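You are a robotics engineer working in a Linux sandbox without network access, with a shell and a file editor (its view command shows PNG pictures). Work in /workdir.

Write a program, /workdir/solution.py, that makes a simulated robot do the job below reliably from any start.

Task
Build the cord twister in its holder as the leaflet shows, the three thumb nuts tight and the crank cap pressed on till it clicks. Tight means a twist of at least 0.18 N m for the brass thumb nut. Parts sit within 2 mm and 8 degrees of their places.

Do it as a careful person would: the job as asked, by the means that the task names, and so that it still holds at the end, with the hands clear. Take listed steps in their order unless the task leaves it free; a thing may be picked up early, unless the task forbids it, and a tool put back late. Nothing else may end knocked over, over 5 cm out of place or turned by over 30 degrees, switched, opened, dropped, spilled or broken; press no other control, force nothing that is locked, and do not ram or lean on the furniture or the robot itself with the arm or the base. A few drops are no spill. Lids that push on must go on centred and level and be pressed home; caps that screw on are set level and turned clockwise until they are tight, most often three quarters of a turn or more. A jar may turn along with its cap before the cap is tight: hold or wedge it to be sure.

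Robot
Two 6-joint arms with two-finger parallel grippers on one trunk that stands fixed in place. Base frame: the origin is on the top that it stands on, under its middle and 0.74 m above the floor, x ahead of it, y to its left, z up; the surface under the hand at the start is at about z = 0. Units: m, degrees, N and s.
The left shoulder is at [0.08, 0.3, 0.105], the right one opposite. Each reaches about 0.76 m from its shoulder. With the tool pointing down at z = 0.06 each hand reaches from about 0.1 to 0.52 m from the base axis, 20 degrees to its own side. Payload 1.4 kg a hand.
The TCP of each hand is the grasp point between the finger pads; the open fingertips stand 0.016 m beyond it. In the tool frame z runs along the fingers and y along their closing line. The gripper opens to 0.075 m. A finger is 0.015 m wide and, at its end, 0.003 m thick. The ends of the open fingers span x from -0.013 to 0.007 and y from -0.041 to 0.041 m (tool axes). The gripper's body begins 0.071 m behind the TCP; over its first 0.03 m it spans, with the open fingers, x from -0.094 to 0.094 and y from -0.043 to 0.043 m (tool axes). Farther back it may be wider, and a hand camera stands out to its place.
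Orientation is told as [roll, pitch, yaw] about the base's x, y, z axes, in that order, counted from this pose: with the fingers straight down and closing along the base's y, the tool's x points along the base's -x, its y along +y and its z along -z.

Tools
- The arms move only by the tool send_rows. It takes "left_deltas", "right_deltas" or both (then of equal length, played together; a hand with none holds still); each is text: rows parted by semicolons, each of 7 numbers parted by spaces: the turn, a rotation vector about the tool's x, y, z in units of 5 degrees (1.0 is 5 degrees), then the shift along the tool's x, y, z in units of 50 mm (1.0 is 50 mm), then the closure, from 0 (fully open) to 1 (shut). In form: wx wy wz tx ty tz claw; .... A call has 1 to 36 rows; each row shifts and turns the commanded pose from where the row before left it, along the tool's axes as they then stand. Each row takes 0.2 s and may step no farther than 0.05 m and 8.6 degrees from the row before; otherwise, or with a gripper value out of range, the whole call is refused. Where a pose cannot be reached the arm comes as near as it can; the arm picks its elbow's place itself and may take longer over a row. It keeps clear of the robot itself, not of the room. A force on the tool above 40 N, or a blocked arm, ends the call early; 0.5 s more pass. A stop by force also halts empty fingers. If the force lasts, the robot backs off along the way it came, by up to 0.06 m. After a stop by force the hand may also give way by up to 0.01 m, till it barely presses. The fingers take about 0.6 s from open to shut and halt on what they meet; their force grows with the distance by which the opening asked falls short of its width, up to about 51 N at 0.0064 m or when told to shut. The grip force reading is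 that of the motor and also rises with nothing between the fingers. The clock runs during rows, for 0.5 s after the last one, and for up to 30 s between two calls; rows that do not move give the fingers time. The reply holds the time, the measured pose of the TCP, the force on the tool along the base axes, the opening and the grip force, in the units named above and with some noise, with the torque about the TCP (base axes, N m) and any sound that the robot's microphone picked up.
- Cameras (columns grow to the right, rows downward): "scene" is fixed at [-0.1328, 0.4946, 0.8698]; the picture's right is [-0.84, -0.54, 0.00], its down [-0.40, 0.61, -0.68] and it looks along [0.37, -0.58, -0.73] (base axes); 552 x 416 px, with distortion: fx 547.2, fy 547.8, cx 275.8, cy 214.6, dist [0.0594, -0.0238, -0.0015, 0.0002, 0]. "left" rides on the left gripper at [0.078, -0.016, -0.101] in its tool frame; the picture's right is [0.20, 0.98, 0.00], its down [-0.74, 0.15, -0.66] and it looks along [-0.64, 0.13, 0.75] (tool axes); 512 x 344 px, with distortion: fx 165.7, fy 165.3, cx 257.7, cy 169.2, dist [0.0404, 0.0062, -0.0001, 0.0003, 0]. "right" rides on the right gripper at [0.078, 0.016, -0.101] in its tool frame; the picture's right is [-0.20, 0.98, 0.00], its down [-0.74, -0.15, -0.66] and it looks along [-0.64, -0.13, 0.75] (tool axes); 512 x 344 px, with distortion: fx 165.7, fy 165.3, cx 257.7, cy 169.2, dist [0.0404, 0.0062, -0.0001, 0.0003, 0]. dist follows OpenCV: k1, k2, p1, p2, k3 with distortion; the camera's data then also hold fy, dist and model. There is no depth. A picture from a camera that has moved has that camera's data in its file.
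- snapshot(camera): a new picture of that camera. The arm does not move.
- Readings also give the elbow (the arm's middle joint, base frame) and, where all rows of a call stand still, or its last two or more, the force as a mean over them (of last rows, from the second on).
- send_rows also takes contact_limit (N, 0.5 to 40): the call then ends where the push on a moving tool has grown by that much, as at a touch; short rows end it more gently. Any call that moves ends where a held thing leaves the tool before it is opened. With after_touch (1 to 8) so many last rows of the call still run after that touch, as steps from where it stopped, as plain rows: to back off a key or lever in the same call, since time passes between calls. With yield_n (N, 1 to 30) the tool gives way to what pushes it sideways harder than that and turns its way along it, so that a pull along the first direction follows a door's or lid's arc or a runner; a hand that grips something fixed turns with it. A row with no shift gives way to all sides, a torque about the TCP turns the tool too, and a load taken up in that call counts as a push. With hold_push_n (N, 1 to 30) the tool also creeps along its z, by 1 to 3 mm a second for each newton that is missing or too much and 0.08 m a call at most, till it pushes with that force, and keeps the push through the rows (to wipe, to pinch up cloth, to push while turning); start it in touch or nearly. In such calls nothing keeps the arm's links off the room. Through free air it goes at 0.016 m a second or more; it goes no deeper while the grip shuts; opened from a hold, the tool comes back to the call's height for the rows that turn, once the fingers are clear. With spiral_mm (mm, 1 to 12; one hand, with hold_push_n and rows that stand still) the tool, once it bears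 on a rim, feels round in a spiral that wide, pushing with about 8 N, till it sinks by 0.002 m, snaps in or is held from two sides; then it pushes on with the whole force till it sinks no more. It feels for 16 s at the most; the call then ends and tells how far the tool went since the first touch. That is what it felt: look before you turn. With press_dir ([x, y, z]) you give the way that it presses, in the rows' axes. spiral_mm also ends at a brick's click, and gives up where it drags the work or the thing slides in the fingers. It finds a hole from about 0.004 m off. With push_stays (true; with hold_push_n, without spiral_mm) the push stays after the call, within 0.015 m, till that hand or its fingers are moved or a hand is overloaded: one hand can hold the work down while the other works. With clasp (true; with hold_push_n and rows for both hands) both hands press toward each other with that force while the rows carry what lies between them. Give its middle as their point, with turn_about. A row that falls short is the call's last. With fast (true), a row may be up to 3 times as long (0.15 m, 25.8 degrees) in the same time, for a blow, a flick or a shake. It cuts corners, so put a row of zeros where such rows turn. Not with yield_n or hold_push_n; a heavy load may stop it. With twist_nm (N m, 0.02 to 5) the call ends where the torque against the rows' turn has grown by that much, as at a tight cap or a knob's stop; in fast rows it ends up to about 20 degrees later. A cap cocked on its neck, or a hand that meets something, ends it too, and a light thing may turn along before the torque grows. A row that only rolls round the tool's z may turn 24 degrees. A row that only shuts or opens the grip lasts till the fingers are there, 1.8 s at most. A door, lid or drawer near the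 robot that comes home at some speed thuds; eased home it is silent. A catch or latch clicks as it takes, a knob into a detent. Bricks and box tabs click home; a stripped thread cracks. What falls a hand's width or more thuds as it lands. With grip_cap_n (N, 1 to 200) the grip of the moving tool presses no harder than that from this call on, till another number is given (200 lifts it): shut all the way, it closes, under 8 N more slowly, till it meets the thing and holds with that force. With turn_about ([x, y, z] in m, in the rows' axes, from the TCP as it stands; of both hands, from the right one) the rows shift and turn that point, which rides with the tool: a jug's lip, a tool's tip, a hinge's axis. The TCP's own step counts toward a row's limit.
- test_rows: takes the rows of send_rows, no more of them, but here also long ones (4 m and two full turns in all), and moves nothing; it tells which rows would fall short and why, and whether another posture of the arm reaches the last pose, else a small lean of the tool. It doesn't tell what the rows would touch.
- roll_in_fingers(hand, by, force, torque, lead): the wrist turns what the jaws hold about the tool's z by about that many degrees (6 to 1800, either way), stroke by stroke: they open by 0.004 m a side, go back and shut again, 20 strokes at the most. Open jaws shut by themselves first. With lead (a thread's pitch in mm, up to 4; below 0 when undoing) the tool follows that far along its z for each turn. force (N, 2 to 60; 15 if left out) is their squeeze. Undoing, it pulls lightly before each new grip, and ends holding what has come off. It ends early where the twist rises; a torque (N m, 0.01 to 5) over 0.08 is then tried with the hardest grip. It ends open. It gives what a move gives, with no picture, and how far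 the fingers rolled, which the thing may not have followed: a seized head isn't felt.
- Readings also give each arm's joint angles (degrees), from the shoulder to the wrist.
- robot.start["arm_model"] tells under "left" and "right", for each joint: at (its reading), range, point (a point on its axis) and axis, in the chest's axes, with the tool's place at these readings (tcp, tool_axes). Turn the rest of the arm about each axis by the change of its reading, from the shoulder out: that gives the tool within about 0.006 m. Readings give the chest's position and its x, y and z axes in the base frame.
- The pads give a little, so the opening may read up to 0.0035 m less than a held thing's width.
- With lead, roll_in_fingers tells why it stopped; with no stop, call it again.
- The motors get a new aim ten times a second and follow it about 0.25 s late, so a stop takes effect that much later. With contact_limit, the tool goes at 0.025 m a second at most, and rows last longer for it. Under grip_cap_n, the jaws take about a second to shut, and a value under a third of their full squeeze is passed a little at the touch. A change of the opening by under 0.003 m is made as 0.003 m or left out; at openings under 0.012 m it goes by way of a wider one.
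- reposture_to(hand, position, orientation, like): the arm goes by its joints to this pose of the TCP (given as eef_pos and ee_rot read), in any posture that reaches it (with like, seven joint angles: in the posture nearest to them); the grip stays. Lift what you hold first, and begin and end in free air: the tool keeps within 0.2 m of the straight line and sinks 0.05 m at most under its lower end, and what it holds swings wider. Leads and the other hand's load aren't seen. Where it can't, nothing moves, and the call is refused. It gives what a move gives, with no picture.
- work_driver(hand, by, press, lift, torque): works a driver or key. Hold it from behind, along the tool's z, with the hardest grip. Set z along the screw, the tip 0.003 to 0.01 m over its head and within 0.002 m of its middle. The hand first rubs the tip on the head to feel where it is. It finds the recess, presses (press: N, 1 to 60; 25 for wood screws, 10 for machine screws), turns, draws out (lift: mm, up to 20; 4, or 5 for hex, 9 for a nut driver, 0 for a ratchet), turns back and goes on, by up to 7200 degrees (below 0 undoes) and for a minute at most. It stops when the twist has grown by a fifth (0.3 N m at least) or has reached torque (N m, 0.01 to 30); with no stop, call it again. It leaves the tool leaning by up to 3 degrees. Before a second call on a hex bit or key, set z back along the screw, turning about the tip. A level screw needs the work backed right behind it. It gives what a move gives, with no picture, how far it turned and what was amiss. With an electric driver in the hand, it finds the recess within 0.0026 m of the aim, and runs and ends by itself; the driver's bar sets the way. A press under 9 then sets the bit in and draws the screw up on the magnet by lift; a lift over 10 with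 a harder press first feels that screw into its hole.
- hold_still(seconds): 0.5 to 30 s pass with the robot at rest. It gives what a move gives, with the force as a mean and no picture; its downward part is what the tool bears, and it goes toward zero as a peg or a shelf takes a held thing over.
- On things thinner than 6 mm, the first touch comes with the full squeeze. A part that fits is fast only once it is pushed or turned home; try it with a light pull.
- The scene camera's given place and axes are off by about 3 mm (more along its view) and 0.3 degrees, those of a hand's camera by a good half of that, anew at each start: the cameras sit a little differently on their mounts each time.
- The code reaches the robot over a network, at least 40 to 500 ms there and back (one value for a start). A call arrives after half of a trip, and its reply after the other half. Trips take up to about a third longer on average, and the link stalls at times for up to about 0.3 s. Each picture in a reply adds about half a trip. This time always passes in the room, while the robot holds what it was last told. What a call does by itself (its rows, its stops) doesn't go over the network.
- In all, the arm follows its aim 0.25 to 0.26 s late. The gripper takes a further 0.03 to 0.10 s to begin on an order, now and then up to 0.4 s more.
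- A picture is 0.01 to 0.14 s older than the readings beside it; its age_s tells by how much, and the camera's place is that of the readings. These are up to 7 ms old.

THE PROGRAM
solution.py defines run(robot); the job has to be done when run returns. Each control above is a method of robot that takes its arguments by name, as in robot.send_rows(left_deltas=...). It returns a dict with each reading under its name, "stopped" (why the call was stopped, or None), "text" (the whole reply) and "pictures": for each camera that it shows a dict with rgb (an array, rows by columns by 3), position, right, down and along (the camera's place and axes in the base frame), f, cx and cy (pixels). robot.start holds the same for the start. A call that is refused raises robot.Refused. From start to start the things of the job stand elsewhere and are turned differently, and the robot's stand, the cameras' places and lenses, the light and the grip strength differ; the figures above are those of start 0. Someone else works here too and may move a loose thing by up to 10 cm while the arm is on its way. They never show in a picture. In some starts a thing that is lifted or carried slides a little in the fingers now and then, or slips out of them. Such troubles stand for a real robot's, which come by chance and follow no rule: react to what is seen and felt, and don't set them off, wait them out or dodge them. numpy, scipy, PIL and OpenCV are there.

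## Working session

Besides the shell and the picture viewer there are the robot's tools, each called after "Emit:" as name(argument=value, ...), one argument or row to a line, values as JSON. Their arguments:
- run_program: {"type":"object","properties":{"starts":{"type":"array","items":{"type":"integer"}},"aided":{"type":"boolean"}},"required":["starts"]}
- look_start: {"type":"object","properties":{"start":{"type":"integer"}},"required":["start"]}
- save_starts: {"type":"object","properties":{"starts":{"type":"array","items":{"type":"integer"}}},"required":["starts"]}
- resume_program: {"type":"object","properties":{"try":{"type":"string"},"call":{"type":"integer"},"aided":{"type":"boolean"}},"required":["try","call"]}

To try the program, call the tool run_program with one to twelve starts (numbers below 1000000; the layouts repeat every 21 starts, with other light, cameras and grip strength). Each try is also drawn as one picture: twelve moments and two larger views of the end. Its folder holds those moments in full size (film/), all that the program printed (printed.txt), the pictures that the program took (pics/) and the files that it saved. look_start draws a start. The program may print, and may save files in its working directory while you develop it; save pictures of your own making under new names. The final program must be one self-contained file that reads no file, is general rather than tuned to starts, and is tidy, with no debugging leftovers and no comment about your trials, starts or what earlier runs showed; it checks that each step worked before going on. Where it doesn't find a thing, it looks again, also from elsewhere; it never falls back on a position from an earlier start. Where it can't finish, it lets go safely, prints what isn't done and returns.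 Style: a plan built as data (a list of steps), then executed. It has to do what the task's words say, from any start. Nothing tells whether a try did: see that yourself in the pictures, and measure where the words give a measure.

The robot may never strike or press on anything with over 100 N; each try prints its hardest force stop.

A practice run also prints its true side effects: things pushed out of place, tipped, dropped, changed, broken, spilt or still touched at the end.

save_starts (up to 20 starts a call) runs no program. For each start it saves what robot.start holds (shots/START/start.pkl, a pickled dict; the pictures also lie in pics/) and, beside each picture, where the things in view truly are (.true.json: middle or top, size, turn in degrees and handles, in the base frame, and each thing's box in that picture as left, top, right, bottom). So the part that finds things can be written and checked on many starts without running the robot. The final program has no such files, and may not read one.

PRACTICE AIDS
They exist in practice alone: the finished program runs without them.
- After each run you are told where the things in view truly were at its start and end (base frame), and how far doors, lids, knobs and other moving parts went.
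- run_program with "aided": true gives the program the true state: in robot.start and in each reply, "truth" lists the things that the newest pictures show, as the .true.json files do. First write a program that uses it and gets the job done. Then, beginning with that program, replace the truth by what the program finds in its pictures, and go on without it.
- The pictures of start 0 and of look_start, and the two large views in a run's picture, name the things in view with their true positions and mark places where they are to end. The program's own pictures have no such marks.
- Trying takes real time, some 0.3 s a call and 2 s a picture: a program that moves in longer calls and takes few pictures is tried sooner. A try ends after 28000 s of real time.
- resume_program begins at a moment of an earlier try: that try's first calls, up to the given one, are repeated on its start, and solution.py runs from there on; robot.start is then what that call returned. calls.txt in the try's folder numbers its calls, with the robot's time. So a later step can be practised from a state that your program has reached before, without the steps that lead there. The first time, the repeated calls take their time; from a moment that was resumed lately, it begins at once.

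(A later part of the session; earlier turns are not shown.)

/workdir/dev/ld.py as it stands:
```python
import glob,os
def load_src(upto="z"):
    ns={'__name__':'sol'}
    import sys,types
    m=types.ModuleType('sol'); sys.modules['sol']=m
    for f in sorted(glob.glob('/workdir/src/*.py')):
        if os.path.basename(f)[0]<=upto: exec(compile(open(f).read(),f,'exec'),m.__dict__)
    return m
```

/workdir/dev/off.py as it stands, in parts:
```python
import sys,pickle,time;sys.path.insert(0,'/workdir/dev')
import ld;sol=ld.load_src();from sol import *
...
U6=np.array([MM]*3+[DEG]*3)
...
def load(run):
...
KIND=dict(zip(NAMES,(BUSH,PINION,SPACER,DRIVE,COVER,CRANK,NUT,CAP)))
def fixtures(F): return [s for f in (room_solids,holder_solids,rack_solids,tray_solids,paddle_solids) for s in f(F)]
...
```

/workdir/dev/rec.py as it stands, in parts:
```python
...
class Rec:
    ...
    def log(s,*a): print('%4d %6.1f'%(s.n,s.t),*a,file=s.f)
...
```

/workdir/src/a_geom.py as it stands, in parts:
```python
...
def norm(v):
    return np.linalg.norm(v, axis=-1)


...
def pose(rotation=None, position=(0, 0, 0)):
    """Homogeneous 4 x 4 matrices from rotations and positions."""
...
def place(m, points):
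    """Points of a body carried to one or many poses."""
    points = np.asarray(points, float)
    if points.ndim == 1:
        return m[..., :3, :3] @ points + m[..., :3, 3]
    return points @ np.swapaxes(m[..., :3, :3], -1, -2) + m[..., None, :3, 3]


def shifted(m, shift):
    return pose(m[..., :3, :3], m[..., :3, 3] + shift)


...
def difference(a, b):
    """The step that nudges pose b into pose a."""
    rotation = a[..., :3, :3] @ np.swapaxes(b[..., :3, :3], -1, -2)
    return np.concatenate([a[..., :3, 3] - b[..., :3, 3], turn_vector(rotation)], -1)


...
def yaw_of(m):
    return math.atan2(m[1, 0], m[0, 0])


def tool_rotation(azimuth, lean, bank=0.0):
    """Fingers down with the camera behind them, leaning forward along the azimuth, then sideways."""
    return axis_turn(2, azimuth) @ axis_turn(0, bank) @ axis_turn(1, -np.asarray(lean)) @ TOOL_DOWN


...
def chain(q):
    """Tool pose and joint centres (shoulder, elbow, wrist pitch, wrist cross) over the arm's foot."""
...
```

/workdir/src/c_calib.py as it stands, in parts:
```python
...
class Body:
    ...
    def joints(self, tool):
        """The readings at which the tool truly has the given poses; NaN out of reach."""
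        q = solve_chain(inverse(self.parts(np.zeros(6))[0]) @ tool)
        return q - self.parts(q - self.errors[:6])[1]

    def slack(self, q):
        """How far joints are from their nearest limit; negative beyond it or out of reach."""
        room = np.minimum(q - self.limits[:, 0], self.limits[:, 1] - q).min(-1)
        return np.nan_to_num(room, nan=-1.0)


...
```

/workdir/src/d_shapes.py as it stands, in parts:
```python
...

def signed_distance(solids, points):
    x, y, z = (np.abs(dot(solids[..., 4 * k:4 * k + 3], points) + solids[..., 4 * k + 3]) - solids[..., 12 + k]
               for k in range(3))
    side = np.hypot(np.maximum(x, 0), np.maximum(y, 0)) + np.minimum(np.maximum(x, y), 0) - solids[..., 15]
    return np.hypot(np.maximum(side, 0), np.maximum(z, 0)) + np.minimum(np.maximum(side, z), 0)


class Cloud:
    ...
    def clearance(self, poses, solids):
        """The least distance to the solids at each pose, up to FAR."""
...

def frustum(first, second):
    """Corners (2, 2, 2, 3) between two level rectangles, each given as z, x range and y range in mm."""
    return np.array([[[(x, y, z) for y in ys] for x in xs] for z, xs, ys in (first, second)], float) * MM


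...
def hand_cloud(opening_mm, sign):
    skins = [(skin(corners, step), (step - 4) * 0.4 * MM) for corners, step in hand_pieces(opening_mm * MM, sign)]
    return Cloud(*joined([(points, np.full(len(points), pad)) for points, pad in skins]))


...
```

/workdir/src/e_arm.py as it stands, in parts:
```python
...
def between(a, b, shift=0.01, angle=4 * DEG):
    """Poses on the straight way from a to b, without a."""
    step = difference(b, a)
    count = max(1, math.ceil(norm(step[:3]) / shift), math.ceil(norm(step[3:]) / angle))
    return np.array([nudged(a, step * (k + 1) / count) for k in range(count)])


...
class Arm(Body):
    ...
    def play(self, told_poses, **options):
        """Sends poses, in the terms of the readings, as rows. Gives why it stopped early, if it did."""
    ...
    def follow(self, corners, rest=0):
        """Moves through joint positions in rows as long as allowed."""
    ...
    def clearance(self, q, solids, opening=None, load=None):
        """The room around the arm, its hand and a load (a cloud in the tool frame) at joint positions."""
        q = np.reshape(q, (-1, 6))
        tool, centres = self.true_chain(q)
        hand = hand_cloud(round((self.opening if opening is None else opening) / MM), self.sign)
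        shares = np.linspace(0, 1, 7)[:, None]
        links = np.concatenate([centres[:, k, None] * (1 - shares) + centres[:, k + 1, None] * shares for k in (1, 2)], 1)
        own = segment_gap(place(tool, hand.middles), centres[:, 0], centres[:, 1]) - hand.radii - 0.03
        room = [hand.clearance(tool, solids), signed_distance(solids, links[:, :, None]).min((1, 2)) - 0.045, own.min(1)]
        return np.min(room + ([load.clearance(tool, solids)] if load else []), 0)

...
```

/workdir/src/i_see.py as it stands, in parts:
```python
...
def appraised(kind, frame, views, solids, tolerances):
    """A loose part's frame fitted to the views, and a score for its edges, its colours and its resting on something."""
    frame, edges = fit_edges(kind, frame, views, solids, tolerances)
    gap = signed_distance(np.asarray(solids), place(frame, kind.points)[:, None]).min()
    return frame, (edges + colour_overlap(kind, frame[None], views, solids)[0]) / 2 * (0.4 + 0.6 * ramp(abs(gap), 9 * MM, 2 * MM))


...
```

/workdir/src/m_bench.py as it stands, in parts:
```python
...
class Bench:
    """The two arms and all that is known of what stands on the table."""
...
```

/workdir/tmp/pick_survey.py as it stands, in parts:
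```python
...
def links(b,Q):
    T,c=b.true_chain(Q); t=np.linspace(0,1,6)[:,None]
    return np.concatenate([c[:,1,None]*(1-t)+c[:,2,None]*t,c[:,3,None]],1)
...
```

Emit:
run_program(
  starts=[2,10,13],
  aided=true,
)

```text
start 2: the program ran to its end; ended at 134 s after 146 calls; force stops 0; side effects: none; picture: runs/009_start2/film.png
truly, at the start (base frame, m): brass bush middle [0.32, 0.146, 0.012], turned -113.0 degrees; pinion spindle middle [0.448, 0.11, 0.018], turned 29.0 degrees; spacer middle [0.476, -0.025, 0.014], turned -23.0 degrees; brass bush middle [0.199, 0.054, 0.008], turned -68.0 degrees; pinion spindle middle [0.152, 0.237, 0.014], turned -67.0 degrees; spacer middle [0.313, -0.284, 0.022], turned 8.0 degrees; brass bush middle [0.099, 0.155, 0.008], turned 28.0 degrees; pinion spindle middle [0.187, 0.14, 0.01], turned -103.0 degrees; spacer middle [0.176, -0.072, 0.014], turned -165.0 degrees; drive gear middle [0.506, 0.25, 0.04], turned -95.0 degrees; gear cover middle [0.443, -0.25, 0.018], turned -90.0 degrees; twister crank middle [0.504, -0.114, 0.02], turned 99.0 degrees; brass thumb nut middle [0.121, -0.048, 0.007], turned -10.0 degrees; brass thumb nut middle [0.172, -0.198, 0.007], turned -43.0 degrees; brass thumb nut middle [0.307, -0.161, 0.009], turned 93.0 degrees; crank cap middle [0.329, -0.235, 0.015], turned 168.0 degrees
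truly, at the end (base frame, m): brass bush middle [0.32, 0.146, 0.012], turned -113.0 degrees; pinion spindle middle [0.448, 0.11, 0.018], turned 29.0 degrees; spacer middle [0.476, -0.025, 0.014], turned -23.0 degrees; brass bush middle [0.199, 0.054, 0.008], turned -68.0 degrees; pinion spindle middle [0.152, 0.237, 0.014], turned -67.0 degrees; spacer middle [0.313, -0.284, 0.022], turned 8.0 degrees; brass bush middle [0.099, 0.155, 0.008], turned 28.0 degrees; pinion spindle middle [0.187, 0.14, 0.01], turned -103.0 degrees; spacer middle [0.176, -0.072, 0.014], turned -165.0 degrees; drive gear middle [0.506, 0.25, 0.04], turned -95.0 degrees; gear cover middle [0.443, -0.25, 0.018], turned -90.0 degrees; twister crank middle [0.504, -0.114, 0.02], turned 99.0 degrees; brass thumb nut middle [0.121, -0.048, 0.007], turned -10.0 degrees; brass thumb nut middle [0.172, -0.198, 0.007], turned -43.0 degrees; brass thumb nut middle [0.307, -0.161, 0.009], turned 93.0 degrees; crank cap middle [0.329, -0.235, 0.015], turned 168.0 degrees

start 10: the program ran to its end; ended at 146 s after 146 calls; force stops 0; side effects: none; picture: runs/009_start10/film.png
truly, at the start (base frame, m): brass bush middle [0.17, 0.019, 0.008], turned 55.0 degrees; pinion spindle middle [0.145, 0.095, 0.014], turned 78.0 degrees; spacer middle [0.495, -0.165, 0.014], turned -95.0 degrees; brass bush middle [0.157, 0.178, 0.008], turned -13.0 degrees; pinion spindle middle [0.45, -0.06, 0.014], turned -92.0 degrees; spacer middle [0.164, -0.183, 0.014], turned 143.0 degrees; brass bush middle [0.317, 0.069, 0.012], turned 105.0 degrees; pinion spindle middle [0.381, 0.116, 0.035], turned 145.0 degrees; spacer middle [0.106, -0.161, 0.014], turned -67.0 degrees;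 drive gear middle [0.464, 0.1, 0.044], turned -170.0 degrees; gear cover middle [0.434, -0.348, 0.018], turned -84.0 degrees; twister crank middle [0.274, -0.349, 0.028], turned 38.0 degrees; brass thumb nut middle [0.433, -0.17, 0.017], turned 88.0 degrees; brass thumb nut middle [0.264, -0.113, 0.017], turned 174.0 degrees; brass thumb nut middle [0.245, -0.279, 0.011], turned 115.0 degrees; crank cap middle [0.293, -0.472, 0.007], turned -134.0 degrees
truly, at the end (base frame, m): brass bush middle [0.17, 0.019, 0.008], turned 55.0 degrees; pinion spindle middle [0.145, 0.095, 0.014], turned 78.0 degrees; spacer middle [0.495, -0.165, 0.014], turned -95.0 degrees; brass bush middle [0.157, 0.178, 0.008], turned -13.0 degrees; pinion spindle middle [0.45, -0.06, 0.014], turned -92.0 degrees; spacer middle [0.164, -0.183, 0.014], turned 143.0 degrees; brass bush middle [0.317, 0.069, 0.012], turned 105.0 degrees; pinion spindle middle [0.381, 0.116, 0.035], turned 145.0 degrees; spacer middle [0.106, -0.161, 0.014], turned -67.0 degrees; drive gear middle [0.464, 0.1, 0.044], turned -170.0 degrees; gear cover middle [0.434, -0.348, 0.018], turned -84.0 degrees; twister crank middle [0.274, -0.349, 0.028], turned 38.0 degrees; brass thumb nut middle [0.264, -0.113, 0.017], turned 174.0 degrees; brass thumb nut middle [0.245, -0.279, 0.011], turned 115.0 degrees; crank cap middle [0.293, -0.472, 0.007], turned -134.0 degrees; die bridge middle [0.368, 0.282, 0.022], turned 0.0 degrees

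start 13: the program ran to its end; ended at 163 s after 146 calls; force stops 0; side effects: none; picture: runs/009_start13/film.png
truly, at the start (base frame, m): brass bush middle [0.178, 0.181, 0.008], turned -74.0 degrees; pinion spindle middle [0.406, 0.216, 0.014], turned -80.0 degrees; spacer middle [0.286, -0.205, 0.011], turned -146.0 degrees; brass bush middle [0.318, 0.063, 0.012], turned -82.0 degrees; pinion spindle middle [0.141, -0.203, 0.01], turned -13.0 degrees; spacer middle [0.302, -0.255, 0.022], turned -67.0 degrees; brass bush middle [0.194, -0.002, 0.008], turned -57.0 degrees; pinion spindle middle [0.455, 0.047, 0.018], turned 31.0 degrees; spacer middle [0.264, -0.075, 0.024], turned -25.0 degrees; drive gear middle [0.473, -0.051, 0.04], turned -65.0 degrees; gear cover middle [0.443, -0.3, 0.018], turned -90.0 degrees; twister crank middle [0.146, -0.068, 0.02], turned -28.0 degrees; brass thumb nut middle [0.222, -0.371, 0.012], turned 118.0 degrees; brass thumb nut middle [0.411, -0.151, 0.017], turned 135.0 degrees; brass thumb nut middle [0.188, -0.271, 0.007], turned -93.0 degrees; crank cap middle [0.496, -0.15, 0.007], turned -131.0 degrees
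truly, at the end (base frame, m): brass bush middle [0.178, 0.181, 0.008], turned -74.0 degrees; pinion spindle middle [0.406, 0.216, 0.014], turned -80.0 degrees; spacer middle [0.286, -0.205, 0.011], turned -146.0 degrees; brass bush middle [0.318, 0.063, 0.012], turned -82.0 degrees; pinion spindle middle [0.141, -0.203, 0.01], turned -13.0 degrees; spacer middle [0.302, -0.255, 0.022], turned -67.0 degrees; brass bush middle [0.194, -0.002, 0.008], turned -57.0 degrees; pinion spindle middle [0.455, 0.047, 0.018], turned 31.0 degrees; spacer middle [0.264, -0.075, 0.024], turned -25.0 degrees; drive gear middle [0.473, -0.051, 0.04], turned -65.0 degrees; gear cover middle [0.443, -0.3, 0.018], turned -90.0 degrees; twister crank middle [0.146, -0.068, 0.02], turned -28.0 degrees; brass thumb nut middle [0.222, -0.371, 0.012], turned 118.0 degrees; brass thumb nut middle [0.411, -0.151, 0.017], turned 135.0 degrees; brass thumb nut middle [0.188, -0.271, 0.007], turned -93.0 degrees; crank cap middle [0.496, -0.15, 0.007], turned -131.0 degrees
```

```bash
cd /workdir; export OMP_NUM_THREADS=1 OPENBLAS_NUM_THREADS=1; cat > tmp/k2.py <<'E'
import sys;sys.path.insert(0,'dev')
from off import *
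for k in (2,10,13):
    L=pickle.load(open('runs/009_start%d/L.pkl'%k,'rb')); lean,n,before,tgt,cmd,q1,q2,F=[np.array(c) for c in zip(*L)]
    s=np.sign(tgt-before); lag=(cmd-q2)*s/DEG; mv=(q2-before)*s/DEG; want=(cmd-before)*s/DEG
    print(k,'creep',np.abs(q2-q1).mean(0)/DEG)
    for j in range(6):
        m=mv[:,j]>.03
        print('  J%d moved %d lag +%.2f±%.2f -%.2f±%.2f | n1 %.2f n3 %.2f| stuck want: %s | small moves'%(j+1,m.sum(),lag[m&(s[:,j]>0),j].mean(),lag[m&(s[:,j]>0),j].std(),lag[m&(s[:,j]<0),j].mean(),lag[m&(s[:,j]<0),j].std(),lag[m&(n==1),j].mean(),lag[m&(n==3),j].mean(),np.percentile(want[~m,j],[50,90,100]) if (~m).any() else ''),np.percentile(mv[m,j],[0,10,25]))
    e=difference(chain(q2)[0],chain(tgt)[0])/U6; print('  tcp rms',np.sqrt((e**2).mean(0)))
    if k==10:
        for j in(0,1,2): o=np.argsort(want[:,j]); print(np.array([want[o,j],lag[o,j]])[:,::2])
E
python tmp/k2.py
```

```text
2 creep [0.05 0.04 0.03 0.04 0.04 0.04]
  J1 moved 63 lag +0.21±0.19 -0.04±0.16 | n1 0.14 n3 0.11| stuck want: [0.2  0.44 0.47] | small moves [0.05 0.14 0.21]
  J2 moved 66 lag +0.11±0.21 -0.31±0.15 | n1 0.19 n3 0.20| stuck want: [0.35 0.57 0.58] | small moves [0.03 0.1  0.24]
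  J3 moved 58 lag +0.06±0.24 -0.32±0.21 | n1 0.13 n3 0.20| stuck want: [0.38 0.49 0.62] | small moves [0.07 0.22 0.33]
  J4 moved 64 lag +0.30±0.16 -0.00±0.17 | n1 0.08 n3 0.16| stuck want: [0.33 0.42 0.49] | small moves [0.05 0.17 0.28]
  J5 moved 69 lag +0.16±0.18 -0.25±0.21 | n1 0.22 n3 0.20| stuck want: [0.29 0.39 0.42] | small moves [0.04 0.07 0.19]
  J6 moved 62 lag +0.11±0.19 -0.20±0.14 | n1 0.17 n3 0.14| stuck want: [0.25 0.31 0.33] | small moves [0.03 0.12 0.2 ]
  tcp rms [0.72 0.81 1.41 0.13 0.2  0.14]
10 creep [0.05 0.04 0.05 0.05 0.03 0.04]
  J1 moved 69 lag +0.15±0.13 -0.07±0.13 | n1 0.14 n3 0.09| stuck want: [0.3  0.43 0.46] | small moves [0.03 0.1  0.17]
  J2 moved 68 lag +0.24±0.20 -0.20±0.14 | n1 0.21 n3 0.23| stuck want: [0.35 0.51 0.58] | small moves [0.04 0.11 0.2 ]
  J3 moved 65 lag +0.08±0.18 -0.37±0.22 | n1 0.18 n3 0.24| stuck want: [0.4  0.54 0.55] | small moves [0.04 0.14 0.25]
  J4 moved 66 lag +0.28±0.21 -0.04±0.14 | n1 0.11 n3 0.16| stuck want: [0.21 0.3  0.34] | small moves [0.04 0.18 0.27]
  J5 moved 71 lag +0.16±0.15 -0.20±0.19 | n1 0.19 n3 0.17| stuck want: [0.55 0.55 0.55] | small moves [0.05 0.13 0.21]
  J6 moved 64 lag +0.14±0.13 -0.25±0.13 | n1 0.21 n3 0.18| stuck want: [0.22 0.27 0.27] | small moves [0.03 0.07 0.13]
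  tcp rms [0.62 0.59 0.91 0.15 0.16 0.13]
[[ 0.17  0.17  0.18  0.2   0.21  0.21  0.22  0.23  0.24  0.26  0.27  0.3   0.3   0.32  0.36  0.37  0.37  0.39  0.41  0.44  0.46  0.46  0.48  0.49  0.51  0.54  0.61  0.67  0.79  0.84  0.93  1.01
   1.39  1.49  2.32  2.56]
 [ 0.2  -0.13 -0.06  0.14  0.15  0.18  0.06  0.16  0.11  0.02  0.14  0.28  0.15  0.12  0.05  0.04  0.07  0.08 -0.15  0.16  0.49  0.04  0.16  0.32  0.34  0.18  0.1   0.18  0.16 -0.07 -0.01  0.25
   0.06  0.17  0.37  0.18]]
[[ 0.31  0.32  0.33  0.34  0.34  0.34  0.35  0.36  0.37  0.38  0.4   0.41  0.42  0.44  0.47  0.5   0.55  0.56  0.58  0.59  0.62  0.7   0.81  0.84  0.88  0.96  1.02  1.05  1.29  1.31  1.49  2.2
   2.36  2.6   2.93  3.53]
 [ 0.19  0.12  0.03  0.35  0.    0.25  0.3   0.12  0.2   0.18  0.21  0.1   0.21 -0.13 -0.06  0.26  0.23  0.19  0.56  0.37  0.44  0.44  0.18  0.44 -0.01  0.43  0.05  0.29  0.4   0.28  0.32  0.04
   0.46  0.12  0.4   0.16]]
[[ 0.27  0.28  0.3   0.3   0.32  0.33  0.35  0.38  0.38  0.41  0.41  0.42  0.47  0.5   0.51  0.55  0.57  0.61  0.67  0.82  0.85  0.87  0.97  1.02  1.13  1.2   1.23  1.28  1.32  1.55  2.6   2.85
   3.19  3.31  3.56  4.36]
 [ 0.31  0.26  0.16 -0.05  0.11  0.17 -0.05  0.19  0.27  0.3   0.44  0.19 -0.05 -0.11  0.15  0.25  0.06  0.46  0.19  0.34 -0.07  0.32 -0.22  0.46  0.12  0.94  0.11  0.22  0.44  0.76 -0.07  0.9
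   0.42  0.61  0.69 -0.2 ]]
13 creep [0.04 0.03 0.04 0.04 0.04 0.03]
  J1 moved 71 lag +0.15±0.11 -0.10±0.12 | n1 0.12 n3 0.13| stuck want: [0.21 0.21 0.21] | small moves [0.06 0.12 0.17]
  J2 moved 66 lag +0.14±0.19 -0.34±0.12 | n1 0.24 n3 0.20| stuck want: [0.36 0.48 0.58] | small moves [0.03 0.1  0.2 ]
  J3 moved 63 lag +0.20±0.16 -0.16±0.23 | n1 0.20 n3 0.16| stuck want: [0.35 0.49 0.57] | small moves [0.04 0.15 0.32]
  J4 moved 65 lag +0.14±0.14 -0.15±0.13 | n1 0.18 n3 0.11| stuck want: [0.22 0.42 0.45] | small moves [0.05 0.09 0.24]
  J5 moved 68 lag +0.20±0.16 -0.23±0.18 | n1 0.22 n3 0.22| stuck want: [0.37 0.44 0.44] | small moves [0.04 0.09 0.16]
  J6 moved 67 lag +0.18±0.12 -0.12±0.14 | n1 0.17 n3 0.13| stuck want: [0.26 0.3  0.31] | small moves [0.03 0.09 0.22]
  tcp rms [0.62 0.53 0.81 0.15 0.19 0.16]
```

```bash
cd /workdir; export OMP_NUM_THREADS=1 OPENBLAS_NUM_THREADS=1; python - <<'E'
import sys;sys.path.insert(0,'dev')
from off import *
b=load('runs/008_start2'); print([v.call for v in b.views][-3:], b.paddle[:3,3], yaw_of(b.paddle)/DEG)
for t in b.truth:
    if t['name'] in KIND: print(t['name'],(t['at']/MM).round(1),t['yaw'],t['tilt'])
E
cat > solution.py <<'E'
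import sys;sys.path.insert(0,'/workdir/dev')
from off import *
def run(robot):
    r=Rec(robot); b=Bench(r); a=b.arms[0]; L=[]
    T=pose(tool_rotation(0.3,0),(.36,-.26,.12)); q0=a.joints(T)
    a.follow([a.q-(0,8*DEG,0,0,0,0),q0],rest=1); C=a.command
    def rec(tag,told,n=1): 
        a.play(np.repeat(between(a.command,told,1,1),1,0) if n==1 else between(a.command,told,norm(difference(told,a.command)[:3])/n+1e-9,1)); L.append((tag,difference(told,C)/U6,difference(a.read,C)/U6,a.force,np.array(a.reply['right_joint angles'])))
    for k in range(8): rec('bf',shifted(C,(k%2)*np.array([0,5,0])*MM))
    for k in range(24): rec('ramp',shifted(C,np.array([0,5+k*.25,0])*MM))
    for k in range(24): rec('back',shifted(C,np.array([0,11-k*.25,0])*MM))
    for k in range(24): rec('down',shifted(C,np.array([0,5,-k*.4])*MM))
    for l in L: r.log(*l)
    pickle.dump(L,open('L.pkl','wb'))
E
```

```text
[69, 71, 73] [ 0.34 -0.06  0.  ] -4.0
brass bush [324.1 146.5  12. ] -113.0 0
pinion spindle [449.3 101.6  18. ] 29.0 90
spacer [467.8 -35.   14. ] -23.0 0
brass bush [197.   63.1   8. ] -68.0 0
pinion spindle [162.8 249.   14. ] -67.0 90
spacer [ 287.1 -282.    22. ] 8.0 0
brass bush [104.3 170.9   8. ] 28.0 0
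pinion spindle [191.  149.8  10. ] -103.0 73
spacer [165.2 -61.   14. ] -165.0 0
drive gear [516.9 237.2  40. ] -95.0 0
gear cover [ 419.2 -257.2   18. ] -90.0 0
twister crank [ 489.5 -125.7   20. ] 99.0 0
brass thumb nut [112.  -33.2   7. ] -10.0 0
brass thumb nut [ 152.5 -186.4    7. ] -43.0 0
brass thumb nut [ 289.7 -158.9    9. ] 93.0 15
crank cap [ 306.5 -234.2   15. ] 168.0 0
```

Emit:
resume_program(
  try="009_start2",
  call=0,
)

```text
refused: call: 1 to 146 in that try
```

Emit:
resume_program(
  try="009_start2",
  call=1,
)

```text
start 2: the program ran to its end; ended at 67 s after 81 calls; force stops 0; side effects: none; picture: runs/010_start2/film.png
truly, at the start (base frame, m): brass bush middle [0.32, 0.146, 0.012], turned -113.0 degrees; pinion spindle middle [0.448, 0.11, 0.018], turned 29.0 degrees; spacer middle [0.476, -0.025, 0.014], turned -23.0 degrees; brass bush middle [0.199, 0.054, 0.008], turned -68.0 degrees; pinion spindle middle [0.152, 0.237, 0.014], turned -67.0 degrees; spacer middle [0.313, -0.284, 0.022], turned 8.0 degrees; brass bush middle [0.099, 0.155, 0.008], turned 28.0 degrees; pinion spindle middle [0.187, 0.14, 0.01], turned -103.0 degrees; spacer middle [0.176, -0.072, 0.014], turned -165.0 degrees; drive gear middle [0.506, 0.25, 0.04], turned -95.0 degrees; gear cover middle [0.443, -0.25, 0.018], turned -90.0 degrees; twister crank middle [0.504, -0.114, 0.02], turned 99.0 degrees; brass thumb nut middle [0.121, -0.048, 0.007], turned -10.0 degrees; brass thumb nut middle [0.172, -0.198, 0.007], turned -43.0 degrees; brass thumb nut middle [0.307, -0.161, 0.009], turned 93.0 degrees; crank cap middle [0.329, -0.235, 0.015], turned 168.0 degrees
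truly, at the end (base frame, m): brass bush middle [0.32, 0.146, 0.012], turned -113.0 degrees; pinion spindle middle [0.448, 0.11, 0.018], turned 29.0 degrees; spacer middle [0.476, -0.025, 0.014], turned -23.0 degrees; brass bush middle [0.199, 0.054, 0.008], turned -68.0 degrees; pinion spindle middle [0.152, 0.237, 0.014], turned -67.0 degrees; spacer middle [0.313, -0.284, 0.022], turned 8.0 degrees; brass bush middle [0.099, 0.155, 0.008], turned 28.0 degrees; pinion spindle middle [0.187, 0.14, 0.01], turned -103.0 degrees; spacer middle [0.176, -0.072, 0.014], turned -165.0 degrees; drive gear middle [0.506, 0.25, 0.04], turned -95.0 degrees; gear cover middle [0.443, -0.25, 0.018], turned -90.0 degrees; twister crank middle [0.504, -0.114, 0.02], turned 99.0 degrees; brass thumb nut middle [0.121, -0.048, 0.007], turned -10.0 degrees; brass thumb nut middle [0.172, -0.198, 0.007], turned -43.0 degrees; brass thumb nut middle [0.307, -0.161, 0.009], turned 93.0 degrees; crank cap middle [0.329, -0.235, 0.015], turned 168.0 degrees
```

```bash
cd /workdir; d=$(ls -d runs/010*); echo $d; cut -c1-150 $d/out.txt | awk '{$1="";$2="";print}' | sed 's/  */ /g' | cut -c1-120
```

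```text
runs/010_start2
 bf [0. 0. 0. 0. 0. 0.] [-0.3 -0.9 -2.8 -0.06 0.19 0.11] [-0.5 -0.3 0.1] [ 8.7 16.3 0. 87.7 76.2 90. -8.6]
 bf [0. 5. 0. 0. 0. 0.] [-0.6 3. -2.7 -0.03 0.1 0.41] [-1.3 -1. -0.8] [ 9.4 16.3 0. 87.7 76.1 90. -8.2]
 bf [0. 0. 0. 0. 0. 0.] [-0.2 0.7 -2.5 -0.03 0.1 0.51] [-1. 0.5 -1.1] [ 9. 16.3 0. 87.7 76.1 90. -8.7]
 bf [0. 5. 0. 0. 0. 0.] [ 0.6 3. -1.6 0.06 -0.19 0.41] [-1.2 -1. -0.2] [ 9.4 16.3 0. 87.4 76.2 90. -8.2]
 bf [0. 0. 0. 0. 0. 0.] [ 1.4 0.2 -0.6 -0.01 -0.32 0.51] [1.5 1.4 0.7] [ 8.9 16.3 0. 87.2 76.2 90. -8.8]
 bf [0. 5. 0. 0. 0. 0.] [ 2.1 3. -0.4 0.02 -0.41 0.41] [-1.8 -0.9 -1.4] [ 9.3 16.5 0. 86.8 76.3 90. -8.3]
 bf [0. 0. 0. 0. 0. 0.] [ 2.8 1. -0.2 0.02 -0.41 0.41] [3. 1.4 1.5] [ 8.9 16.5 0. 86.9 76.2 90. -8.7]
 bf [0. 5. 0. 0. 0. 0.] [ 2.1 3.8 -0.5 0.02 -0.41 0.31] [-0.2 -0.6 -0.3] [ 9.5 16.5 0. 86.8 76.3 90. -8.1]
 ramp [0. 5. 0. 0. 0. 0.] [ 2.1 3.8 -0.5 0.02 -0.41 0.41] [-0.6 -1. -0.3] [ 9.5 16.5 0. 86.8 76.3 90. -8.1]
 ramp [0. 5.25 0. 0. 0. 0. ] [ 2.1 3.8 -0.5 0.02 -0.41 0.41] [-1.2 0. -0.2] [ 9.5 16.5 0. 86.8 76.3 90. -8.1]
 ramp [0. 5.5 0. 0. 0. 0. ] [ 2.3 3.8 -1. -0.01 -0.32 0.41] [-1.8 -1.8 -0.5] [ 9.5 16.7 0. 86.8 76.3 90. -8.1]
 ramp [0. 5.75 0. 0. 0. 0. ] [ 2.4 3.9 -1. -0.01 -0.32 0.41] [-1.8 -0.7 -0.7] [ 9.5 16.6 0. 86.8 76.3 90. -8.1]
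 ramp [0. 6. 0. 0. 0. 0.] [ 2.6 5.2 -0.4 0.02 -0.41 0.41] [-0.8 0.2 -1.2] [ 9.6 16.7 0. 86.6 76.4 90. -8. ]
 ramp [0. 6.25 0. 0. 0. 0. ] [ 2.6 5.2 -0.4 0.02 -0.41 0.41] [-2. -0.3 -0.9] [ 9.6 16.7 0. 86.6 76.3 90. -8. ]
 ramp [0. 6.5 0. 0. 0. 0. ] [ 3. 5.1 -1.3 -0.01 -0.32 0.41] [-3.1 -1.3 -1. ] [ 9.7 16.8 0. 86.6 76.3 90. -8. ]
 ramp [0. 6.75 0. 0. 0. 0. ] [ 3.1 5.2 -0.6 -0.01 -0.32 0.51] [-2.6 -0.5 -1.5] [ 9.7 16.8 0. 86.5 76.4 90. -8. ]
 ramp [0. 7. 0. 0. 0. 0.] [ 3.2 5.3 -0.6 0.02 -0.41 0.51] [-1.3 -0.5 -0.9] [ 9.7 16.8 0. 86.5 76.4 90. -8. ]
 ramp [0. 7.25 0. 0. 0. 0. ] [ 3.1 6.6 -0.6 0.02 -0.41 0.51] [-0.1 -0.6 -0.5] [ 9.8 16.8 0. 86.5 76.3 90. -7.8]
 ramp [0. 7.5 0. 0. 0. 0. ] [ 2.7 6.5 -0.5 -0.01 -0.32 0.51] [-1.6 -0.3 -0.9] [ 9.8 16.8 0. 86.5 76.5 90. -7.8]
 ramp [0. 7.75 0. 0. 0. 0. ] [ 2.8 6.6 -0.6 -0.01 -0.32 0.51] [ 0.1 -0.7 0.1] [ 9.8 16.8 0. 86.5 76.4 90. -7.8]
 ramp [0. 8. 0. 0. 0. 0.] [ 2.8 6.6 -0.6 -0.01 -0.32 0.51] [-0.5 -0.8 -0.4] [ 9.9 16.8 0. 86.5 76.4 90. -7.8]
 ramp [0. 8.25 0. 0. 0. 0. ] [ 2.7 7.6 -0.7 -0.01 -0.32 0.51] [ 0.2 0.2 -0.1] [10. 16.8 0. 86.5 76.4 90. -7.7]
 ramp [0. 8.5 0. 0. 0. 0. ] [ 2.8 7.6 -1.1 0.06 -0.19 0.51] [-0.8 -1.5 -0.5] [10. 16.9 0. 86.5 76.4 90. -7.7]
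 ramp [0. 8.75 0. 0. 0. 0. ] [ 2.8 7.6 -1. 0.06 -0.19 0.51] [-1.3 -0.3 -0.4] [10. 16.9 0. 86.5 76.4 90. -7.7]
 ramp [0. 9. 0. 0. 0. 0.] [ 2.9 7.7 -1. -0.01 -0.32 0.51] [ 0.4 -0.4 0.8] [10. 16.9 0. 86.5 76.4 90. -7.6]
 ramp [0. 9.25 0. 0. 0. 0. ] [ 2.8 7.7 -1.1 0.09 -0.29 0.51] [ 0.6 -0.6 0.1] [10. 16.9 0. 86.5 76.4 90. -7.6]
 ramp [0. 9.5 0. 0. 0. 0. ] [ 2.5 7.7 -0.9 0.06 -0.19 0.51] [-1.1 -1.1 -2. ] [10. 16.9 0. 86.4 76.5 90. -7.6]
 ramp [0. 9.75 0. 0. 0. 0. ] [ 2.9 7.8 -0.9 0.09 -0.29 0.51] [-1.3 -0.7 -0.6] [10. 16.9 0. 86.4 76.4 90. -7.6]
 ramp [ 0. 10. 0. 0. 0. 0.] [ 3. 7.8 -0.9 0.09 -0.29 0.51] [-1.4 0.8 -1.2] [10. 16.9 0. 86.4 76.4 90. -7.6]
 ramp [ 0. 10.25 0. 0. 0. 0. ] [ 3.1 7.9 -0.9 -0.01 -0.32 0.31] [-5.6 0.4 -1.5] [10. 16.9 0. 86.4 76.4 90. -7.5]
 ramp [ 0. 10.5 0. 0. 0. 0. ] [ 2.8 8.7 -0.7 -0.01 -0.32 0.51] [-0.7 -1.1 0. ] [10.2 16.9 0. 86.4 76.4 90. -7.5]
 ramp [ 0. 10.75 0. 0. 0. 0. ] [ 2.8 8.7 -0.7 -0.01 -0.32 0.51] [-0.7 -0.5 0. ] [10.2 16.9 0. 86.4 76.4 90. -7.5]
 back [ 0. 11. 0. 0. 0. 0.] [ 2.4 8.8 -0.5 0.06 -0.19 0.51] [-1.3 -0.7 -0.8] [10.2 16.9 0. 86.4 76.5 90. -7.5]
 back [ 0. 10.75 0. 0. 0. 0. ] [ 2.7 8.8 -0.8 0.09 -0.29 0.51] [-1.1 0. 0. ] [10.2 16.9 0. 86.4 76.4 90. -7.5]
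 back [ 0. 10.5 0. 0. 0. 0. ] [ 2.9 8.9 -0.5 0.09 -0.29 0.51] [-1.7 -0.9 -0.9] [10.2 17. 0. 86.3 76.5 90. -7.5]
 back [ 0. 10.25 0. 0. 0. 0. ] [ 2.9 8.9 -0.4 -0.01 -0.32 0.51] [-0.4 -0.4 -0.5] [10.2 16.9 0. 86.3 76.5 90. -7.5]
 back [ 0. 10. 0. 0. 0. 0.] [ 3. 8.4 -0.4 -0.01 -0.32 0.41] [ 0.1 0.5 -0.4] [10.1 16.9 0. 86.3 76.5 90. -7.5]
 back [0. 9.75 0. 0. 0. 0. ] [ 3. 8.5 -0.4 -0.01 -0.32 0.41] [-1.2 0.3 -0.4] [10.2 16.9 0. 86.3 76.5 90. -7.5]
 back [0. 9.5 0. 0. 0. 0. ] [ 3. 8.5 -0.4 -0.01 -0.32 0.41] [-1.6 -0.1 -0.5] [10.2 17. 0. 86.3 76.5 90. -7.5]
 back [0. 9.25 0. 0. 0. 0. ] [ 3. 8.4 -0.3 -0.01 -0.32 0.41] [1.2 0. 0.1] [10.1 16.9 0. 86.3 76.5 90. -7.5]
 back [0. 9. 0. 0. 0. 0.] [ 2.6 8.2 -1. 0.06 -0.19 0.41] [0.6 0.9 0.4] [10.1 16.9 0. 86.4 76.4 90. -7.5]
 back [0. 8.75 0. 0. 0. 0. ] [ 2.7 8.1 -1.1 0.06 -0.19 0.41] [1.2 0.1 0.6] [10.1 16.9 0. 86.4 76.4 90. -7.5]
 back [0. 8.5 0. 0. 0. 0. ] [ 2.7 8.1 -1.1 0.06 -0.19 0.41] [1.8 0.2 0.5] [10.1 16.9 0. 86.4 76.4 90. -7.5]
 back [0. 8.25 0. 0. 0. 0. ] [ 2.8 7.3 -1.1 0.06 -0.19 0.31] [-0.2 0.3 -0.1] [10. 16.9 0. 86.4 76.4 90. -7.5]
 back [0. 8. 0. 0. 0. 0.] [ 2.9 7.3 -1.1 0.06 -0.19 0.31] [-0.3 0.5 -0.4] [10. 16.9 0. 86.4 76.4 90. -7.5]
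 back [0. 7.75 0. 0. 0. 0. ] [ 2.5 7.5 -1.3 0.03 -0.1 0.41] [1.6 1.2 1.2] [10. 16.9 0. 86.5 76.4 90. -7.5]
 back [0. 7.5 0. 0. 0. 0. ] [ 2.6 7.7 -1.5 0.03 -0.1 0.41] [-1.6 -0.1 -0.4] [10.1 17. 0. 86.5 76.4 90. -7.5]
 back [0. 7.25 0. 0. 0. 0. ] [ 2.6 7.2 -1.4 0.03 -0.1 0.31] [ 0.4 -0.5 0.6] [10. 16.9 0. 86.5 76.4 90. -7.6]
 back [0. 7. 0. 0. 0. 0.] [ 2.6 7.2 -1.4 0.03 -0.1 0.31] [0.6 0.2 0. ] [10. 16.9 0. 86.5 76.4 90. -7.6]
 back [0. 6.75 0. 0. 0. 0. ] [ 2.4 6.9 -1.2 0.03 -0.1 0.31] [-0.8 0.3 -0.6] [ 9.9 16.9 0. 86.5 76.5 90. -7.6]
 back [0. 6.5 0. 0. 0. 0. ] [ 2.4 6.9 -1.3 0.03 -0.1 0.31] [-0.5 1. -0.5] [ 9.9 16.9 0. 86.5 76.5 90. -7.6]
 back [0. 6.25 0. 0. 0. 0. ] [ 2.4 6.9 -1.2 0.03 -0.1 0.31] [-0.2 0.5 0. ] [ 9.9 16.9 0. 86.5 76.5 90. -7.6]
 back [0. 6. 0. 0. 0. 0.] [ 2.4 6. -1.3 0.03 -0.1 0.31] [ 0.3 -0.7 -0.3] [ 9.8 16.9 0. 86.5 76.5 90. -7.8]
 back [0. 5.75 0. 0. 0. 0. ] [ 2.4 6. -1.3 0.03 -0.1 0.31] [ 0.2 -0.3 0.1] [ 9.8 16.9 0. 86.5 76.5 90. -7.8]
 back [0. 5.5 0. 0. 0. 0. ] [ 2.5 6. -1.4 0.03 -0.1 0.31] [-1.8 0.2 -0.3] [ 9.8 16.9 0. 86.5 76.5 90. -7.8]
 back [0. 5.25 0. 0. 0. 0. ] [ 2.5 6. -1.4 0.03 -0.1 0.31] [-0.7 -0.1 -1. ] [ 9.8 16.9 0. 86.5 76.5 90. -7.8]
 down [0. 5. 0. 0. 0. 0.] [ 2.7 6. -0.8 0.03 -0.1 0.31] [-1.5 0.7 -1.1] [ 9.8 16.9 0. 86.4 76.6 90. -7.8]
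 down [ 0. 5. -0.4 0. 0. 0. ] [ 2.8 6. -0.9 0.06 -0.19 0.31] [-1.2 -0.4 -0.9] [ 9.8 16.9 0. 86.4 76.5 90. -7.8]
 down [ 0. 5. -0.8 0. 0. 0. ] [ 3.2 6.2 -0.9 -0.04 -0.22 0.31] [-0.4 -0.6 0. ] [ 9.8 16.9 0. 86.4 76.4 90. -7.8]
 down [ 0. 5. -1.2 0. 0. 0. ] [ 2.3 5.9 -1.6 0.03 -0.1 0.31] [1.3 1.5 0.9] [ 9.8 16.9 0. 86.6 76.4 90. -7.8]
 down [ 0. 5. -1.6 0. 0. 0. ] [ 2.4 5.9 -1.9 0.03 -0.1 0.31] [1.4 1.2 0.4] [ 9.8 16.9 0. 86.6 76.3 90. -7.8]
 down [ 0. 5. -2. 0. 0. 0.] [ 2.4 5.9 -2. 0.03 -0.1 0.31] [-0.1 0.4 -0.3] [ 9.8 16.9 0. 86.6 76.3 90. -7.8]
 down [ 0. 5. -2.4 0. 0. 0. ] [ 2.8 5.1 -2.2 0.03 -0.1 0.31] [ 0.6 0.8 -0.2] [ 9.6 16.9 0. 86.7 76.2 90. -7.9]
 down [ 0. 5. -2.8 0. 0. 0. ] [ 2.9 5.2 -2.5 0.03 -0.1 0.31] [1. 1.6 0.6] [ 9.6 16.9 0. 86.8 76.2 90. -7.9]
 down [ 0. 5. -3.2 0. 0. 0. ] [ 2.9 5.6 -2.7 0.03 -0.1 0.41] [2.3 0.2 0.9] [ 9.7 16.9 0. 86.8 76.1 90. -7.9]
 down [ 0. 5. -3.6 0. 0. 0. ] [ 2.9 5.5 -2.7 0.03 -0.1 0.41] [0.9 1. 0.4] [ 9.7 16.9 0. 86.8 76.1 90. -7.9]
 down [ 0. 5. -4. 0. 0. 0.] [ 2.2 5.8 -4.5 0. -0. 0.41] [ 0.2 -0.8 0.4] [ 9.7 16.9 0. 87.2 75.8 90. -7.9]
 down [ 0. 5. -4.4 0. 0. 0. ] [ 2.3 5.2 -5.2 0. -0. 0.41] [1.3 0.9 0.1] [ 9.6 16.9 0. 87.4 75.6 90. -7.9]
 down [ 0. 5. -4.8 0. 0. 0. ] [ 2.2 6.2 -6.5 0. -0. 0.51] [2.1 0.8 2.2] [ 9.8 16.9 0. 87.7 75.4 90. -7.9]
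 down [ 0. 5. -5.2 0. 0. 0. ] [ 2.1 5.3 -6.2 0. -0. 0.41] [ 1. -0.6 1. ] [ 9.7 16.9 0. 87.7 75.4 90. -7.9]
 down [ 0. 5. -5.6 0. 0. 0. ] [ 2.2 5. -6.3 0. -0. 0.31] [ 0.5 0.8 -0.4] [ 9.6 16.9 0. 87.7 75.4 90. -7.9]
 down [ 0. 5. -6. 0. 0. 0.] [ 2.1 5.3 -6.3 0. -0. 0.41] [ 0.3 -0.1 0.3] [ 9.7 16.9 0. 87.7 75.4 90. -7.9]
 down [ 0. 5. -6.4 0. 0. 0. ] [ 2.1 5.3 -6.3 0. -0. 0.41] [-0.2 -0.4 -0.1] [ 9.7 16.9 0. 87.7 75.4 90. -7.9]
 down [ 0. 5. -6.8 0. 0. 0. ] [ 3. 5.3 -6.7 0.06 -0.19 0.31] [ 1.5 0.8 -0.2] [ 9.6 16.9 0. 87.7 75.2 90. -7.9]
 down [ 0. 5. -7.2 0. 0. 0. ] [ 3.4 5.3 -6.6 -0.01 -0.32 0.51] [4.4 1. 0.5] [ 9.6 16.9 0. 87.7 75.1 90. -8. ]
 down [ 0. 5. -7.6 0. 0. 0. ] [ 3. 4.9 -8.2 0.03 -0.1 0.41] [ 0. -0.4 0.5] [ 9.6 16.9 0. 88.1 74.9 90. -8. ]
 down [ 0. 5. -8. 0. 0. 0.] [ 3. 4.9 -8.3 0.03 -0.1 0.41] [ 0.8 -0.2 0. ] [ 9.6 16.9 0. 88.1 74.9 90. -8. ]
 down [ 0. 5. -8.4 0. 0. 0. ] [ 3.2 4.6 -8.4 0.06 -0.19 0.41] [ 0.1 0.1 -0.1] [ 9.5 17. 0. 88.1 74.8 90. -8.1]
 down [ 0. 5. -8.8 0. 0. 0. ] [ 3.1 4.9 -8.5 0.06 -0.19 0.41] [-0.3 1.1 0. ] [ 9.6 16.9 0. 88.1 74.8 90. -8. ]
 down [ 0. 5. -9.2 0. 0. 0. ] [ 2.8 4.9 -9.5 0.06 -0.19 0.41] [1. 0.4 1.4] [ 9.6 16.9 0. 88.4 74.5 90. -8. ]
```

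```bash
cd /workdir; export OMP_NUM_THREADS=1 OPENBLAS_NUM_THREADS=1
python - <<'E'
import sys;sys.path.insert(0,'dev')
from off import *
b=load('runs/008_start2'); a=b.arms[0]; a.errors*=0; print(np.degrees(a.limits).T)
# max height of vertical tool vs radius and roll
for az in (0,45,90,135):
    o=[]
    for r in np.arange(.2,.56,.04):
        z=np.arange(0,.3,.002); T=pose(tool_rotation(az*DEG,0),np.stack([.06+r+0*z,-.3+0*z,z],1)); ok=a.slack(a.joints(T))>0
        o.append('%.2f:%3d'%(r,z[ok].max()*1000 if ok.any() else -1))
    print(az,*o)
import time
S=np.array(fixtures(b.paddle)); T=pose(tool_rotation(np.random.rand(1000)*6,np.random.rand(1000)-.5),(.3,-.1,.09)); c=hand_cloud(30,1); t=time.time(); c.clearance(T,S); print(len(S),c.points.shape,time.time()-t)
E
```

```text
[[-148.  -88.   25.  -88.  -88. -118.]
 [ 173.  118.  175.   88.   88.  118.]]
0 0.20:178 0.24:178 0.28:172 0.32:160 0.36:140 0.40:110 0.44: 66 0.48: -1 0.52: -1
45 0.20:176 0.24:180 0.28:176 0.32:164 0.36:148 0.40:120 0.44: 82 0.48: 12 0.52: -1
90 0.20:172 0.24:178 0.28:178 0.32:174 0.36:162 0.40:142 0.44:112 0.48: 68 0.52: -1
135 0.20: -1 0.24: -1 0.28: -1 0.32: -1 0.36: -1 0.40: -1 0.44: -1 0.48: -1 0.52: -1
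34 (32, 63, 3) 1.1737194061279297
```

```bash
cd /workdir; export OMP_NUM_THREADS=1 OPENBLAS_NUM_THREADS=1; python - <<'E'
s=open('src/d_shapes.py').read()
i=s.index('def signed_distance'); j=s.index('def frustum')
s=s[:i]+'''def solid_depth(solids, local):
    x, y, z = (np.abs(local[k]) - solids[..., 12 + k] for k in range(3))
    side = np.sqrt(np.maximum(x, 0) ** 2 + np.maximum(y, 0) ** 2) + np.minimum(np.maximum(x, y), 0) - solids[..., 15]
    return np.sqrt(np.maximum(side, 0) ** 2 + np.maximum(z, 0) ** 2) + np.minimum(np.maximum(side, z), 0)


def signed_distance(solids, points):
    """Distances of points (..., 3) from each of the solids; negative inside."""
    solids, points = np.reshape(solids, (-1, 16)).astype(np.float32), np.asarray(points, np.float32)
    flat = points.reshape(-1, 3)
    local = [flat @ solids[:, 4 * k:4 * k + 3].T + solids[:, 4 * k + 3] for k in range(3)]
    return solid_depth(solids, local).reshape(points.shape[:-1] + (len(solids),))


class Cloud:
    """Points on a moving body, each with the room that it wants around it."""

    FAR = 0.03

    def __init__(self, points, pads=0.0):
        rows = np.c_[points, np.broadcast_to(pads, len(points))]
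        rows = np.resize(rows, (32 * -(-len(rows) // 32), 4))
        rows = rows[spatial.cKDTree(rows[:, :3], leafsize=4).indices].reshape(32, -1, 4).astype(np.float32)
        self.points, self.pads = rows[..., :3], rows[..., 3]
        nearest = norm(self.points - self.points.mean(1, keepdims=True)).argmin(1)
        self.middles = self.points[np.arange(32), nearest]
        self.radii = (norm(self.points - self.middles[:, None]) + self.pads).max(1)

    def clearance(self, poses, solids):
        """The least distance to the solids at each pose, up to FAR."""
        poses, solids = np.reshape(poses, (-1, 4, 4)).astype(np.float32), np.reshape(solids, (-1, 16)).astype(np.float32)
        least = np.full(len(poses), self.FAR)
        for first in range(0, len(poses), 64):
            some = poses[first:first + 64]
            rough = signed_distance(solids, place(some, self.middles))
            bound = rough.min((1, 2), initial=self.FAR)
            which, group, solid = np.nonzero(rough - self.radii[:, None] < bound[:, None, None])
            frames = solids[solid, :12].reshape(-1, 3, 4) @ some[which]
            local = frames[..., :3] @ self.points[group].transpose(0, 2, 1) + frames[..., 3:]
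            fine = solid_depth(solids[solid, None], local.transpose(1, 0, 2)) - self.pads[group]
            np.minimum.at(least, first + which, fine.min(1, initial=self.FAR))
        return least


'''+s[j:]
open('src/d_shapes.py','w').write(s)
s=open('src/e_arm.py').read()
s=s.replace("signed_distance(solids, links[:, :, None]).min((1, 2))","signed_distance(solids, links).min((1, 2))")
open('src/e_arm.py','w').write(s)
s=open('src/i_see.py').read()
s=s.replace("signed_distance(np.asarray(solids), place(frame, kind.points)[:, None])","signed_distance(solids, place(frame, kind.points))")
open('src/i_see.py','w').write(s)
E
python - <<'E'
import sys;sys.path.insert(0,'dev')
from off import *
import time
b=load('runs/008_start2')
S=np.array(fixtures(b.paddle)); T=pose(tool_rotation(np.random.rand(1000)*6,np.random.rand(1000)-.5),(.3,-.1,.09)); c=hand_cloud(30,1); t=time.time(); x=c.clearance(T,S); print(len(S),c.points.shape,time.time()-t)
y=np.array([(signed_distance(S,place(t,c.points.reshape(-1,3))).min(1)-c.pads.ravel()).min() for t in T[:50]]); print(np.abs(x[:50]-np.minimum(y,.03)).max())
E
```

```text
34 (32, 63, 3) 0.0895988941192627
1.6763806343078613e-08
```

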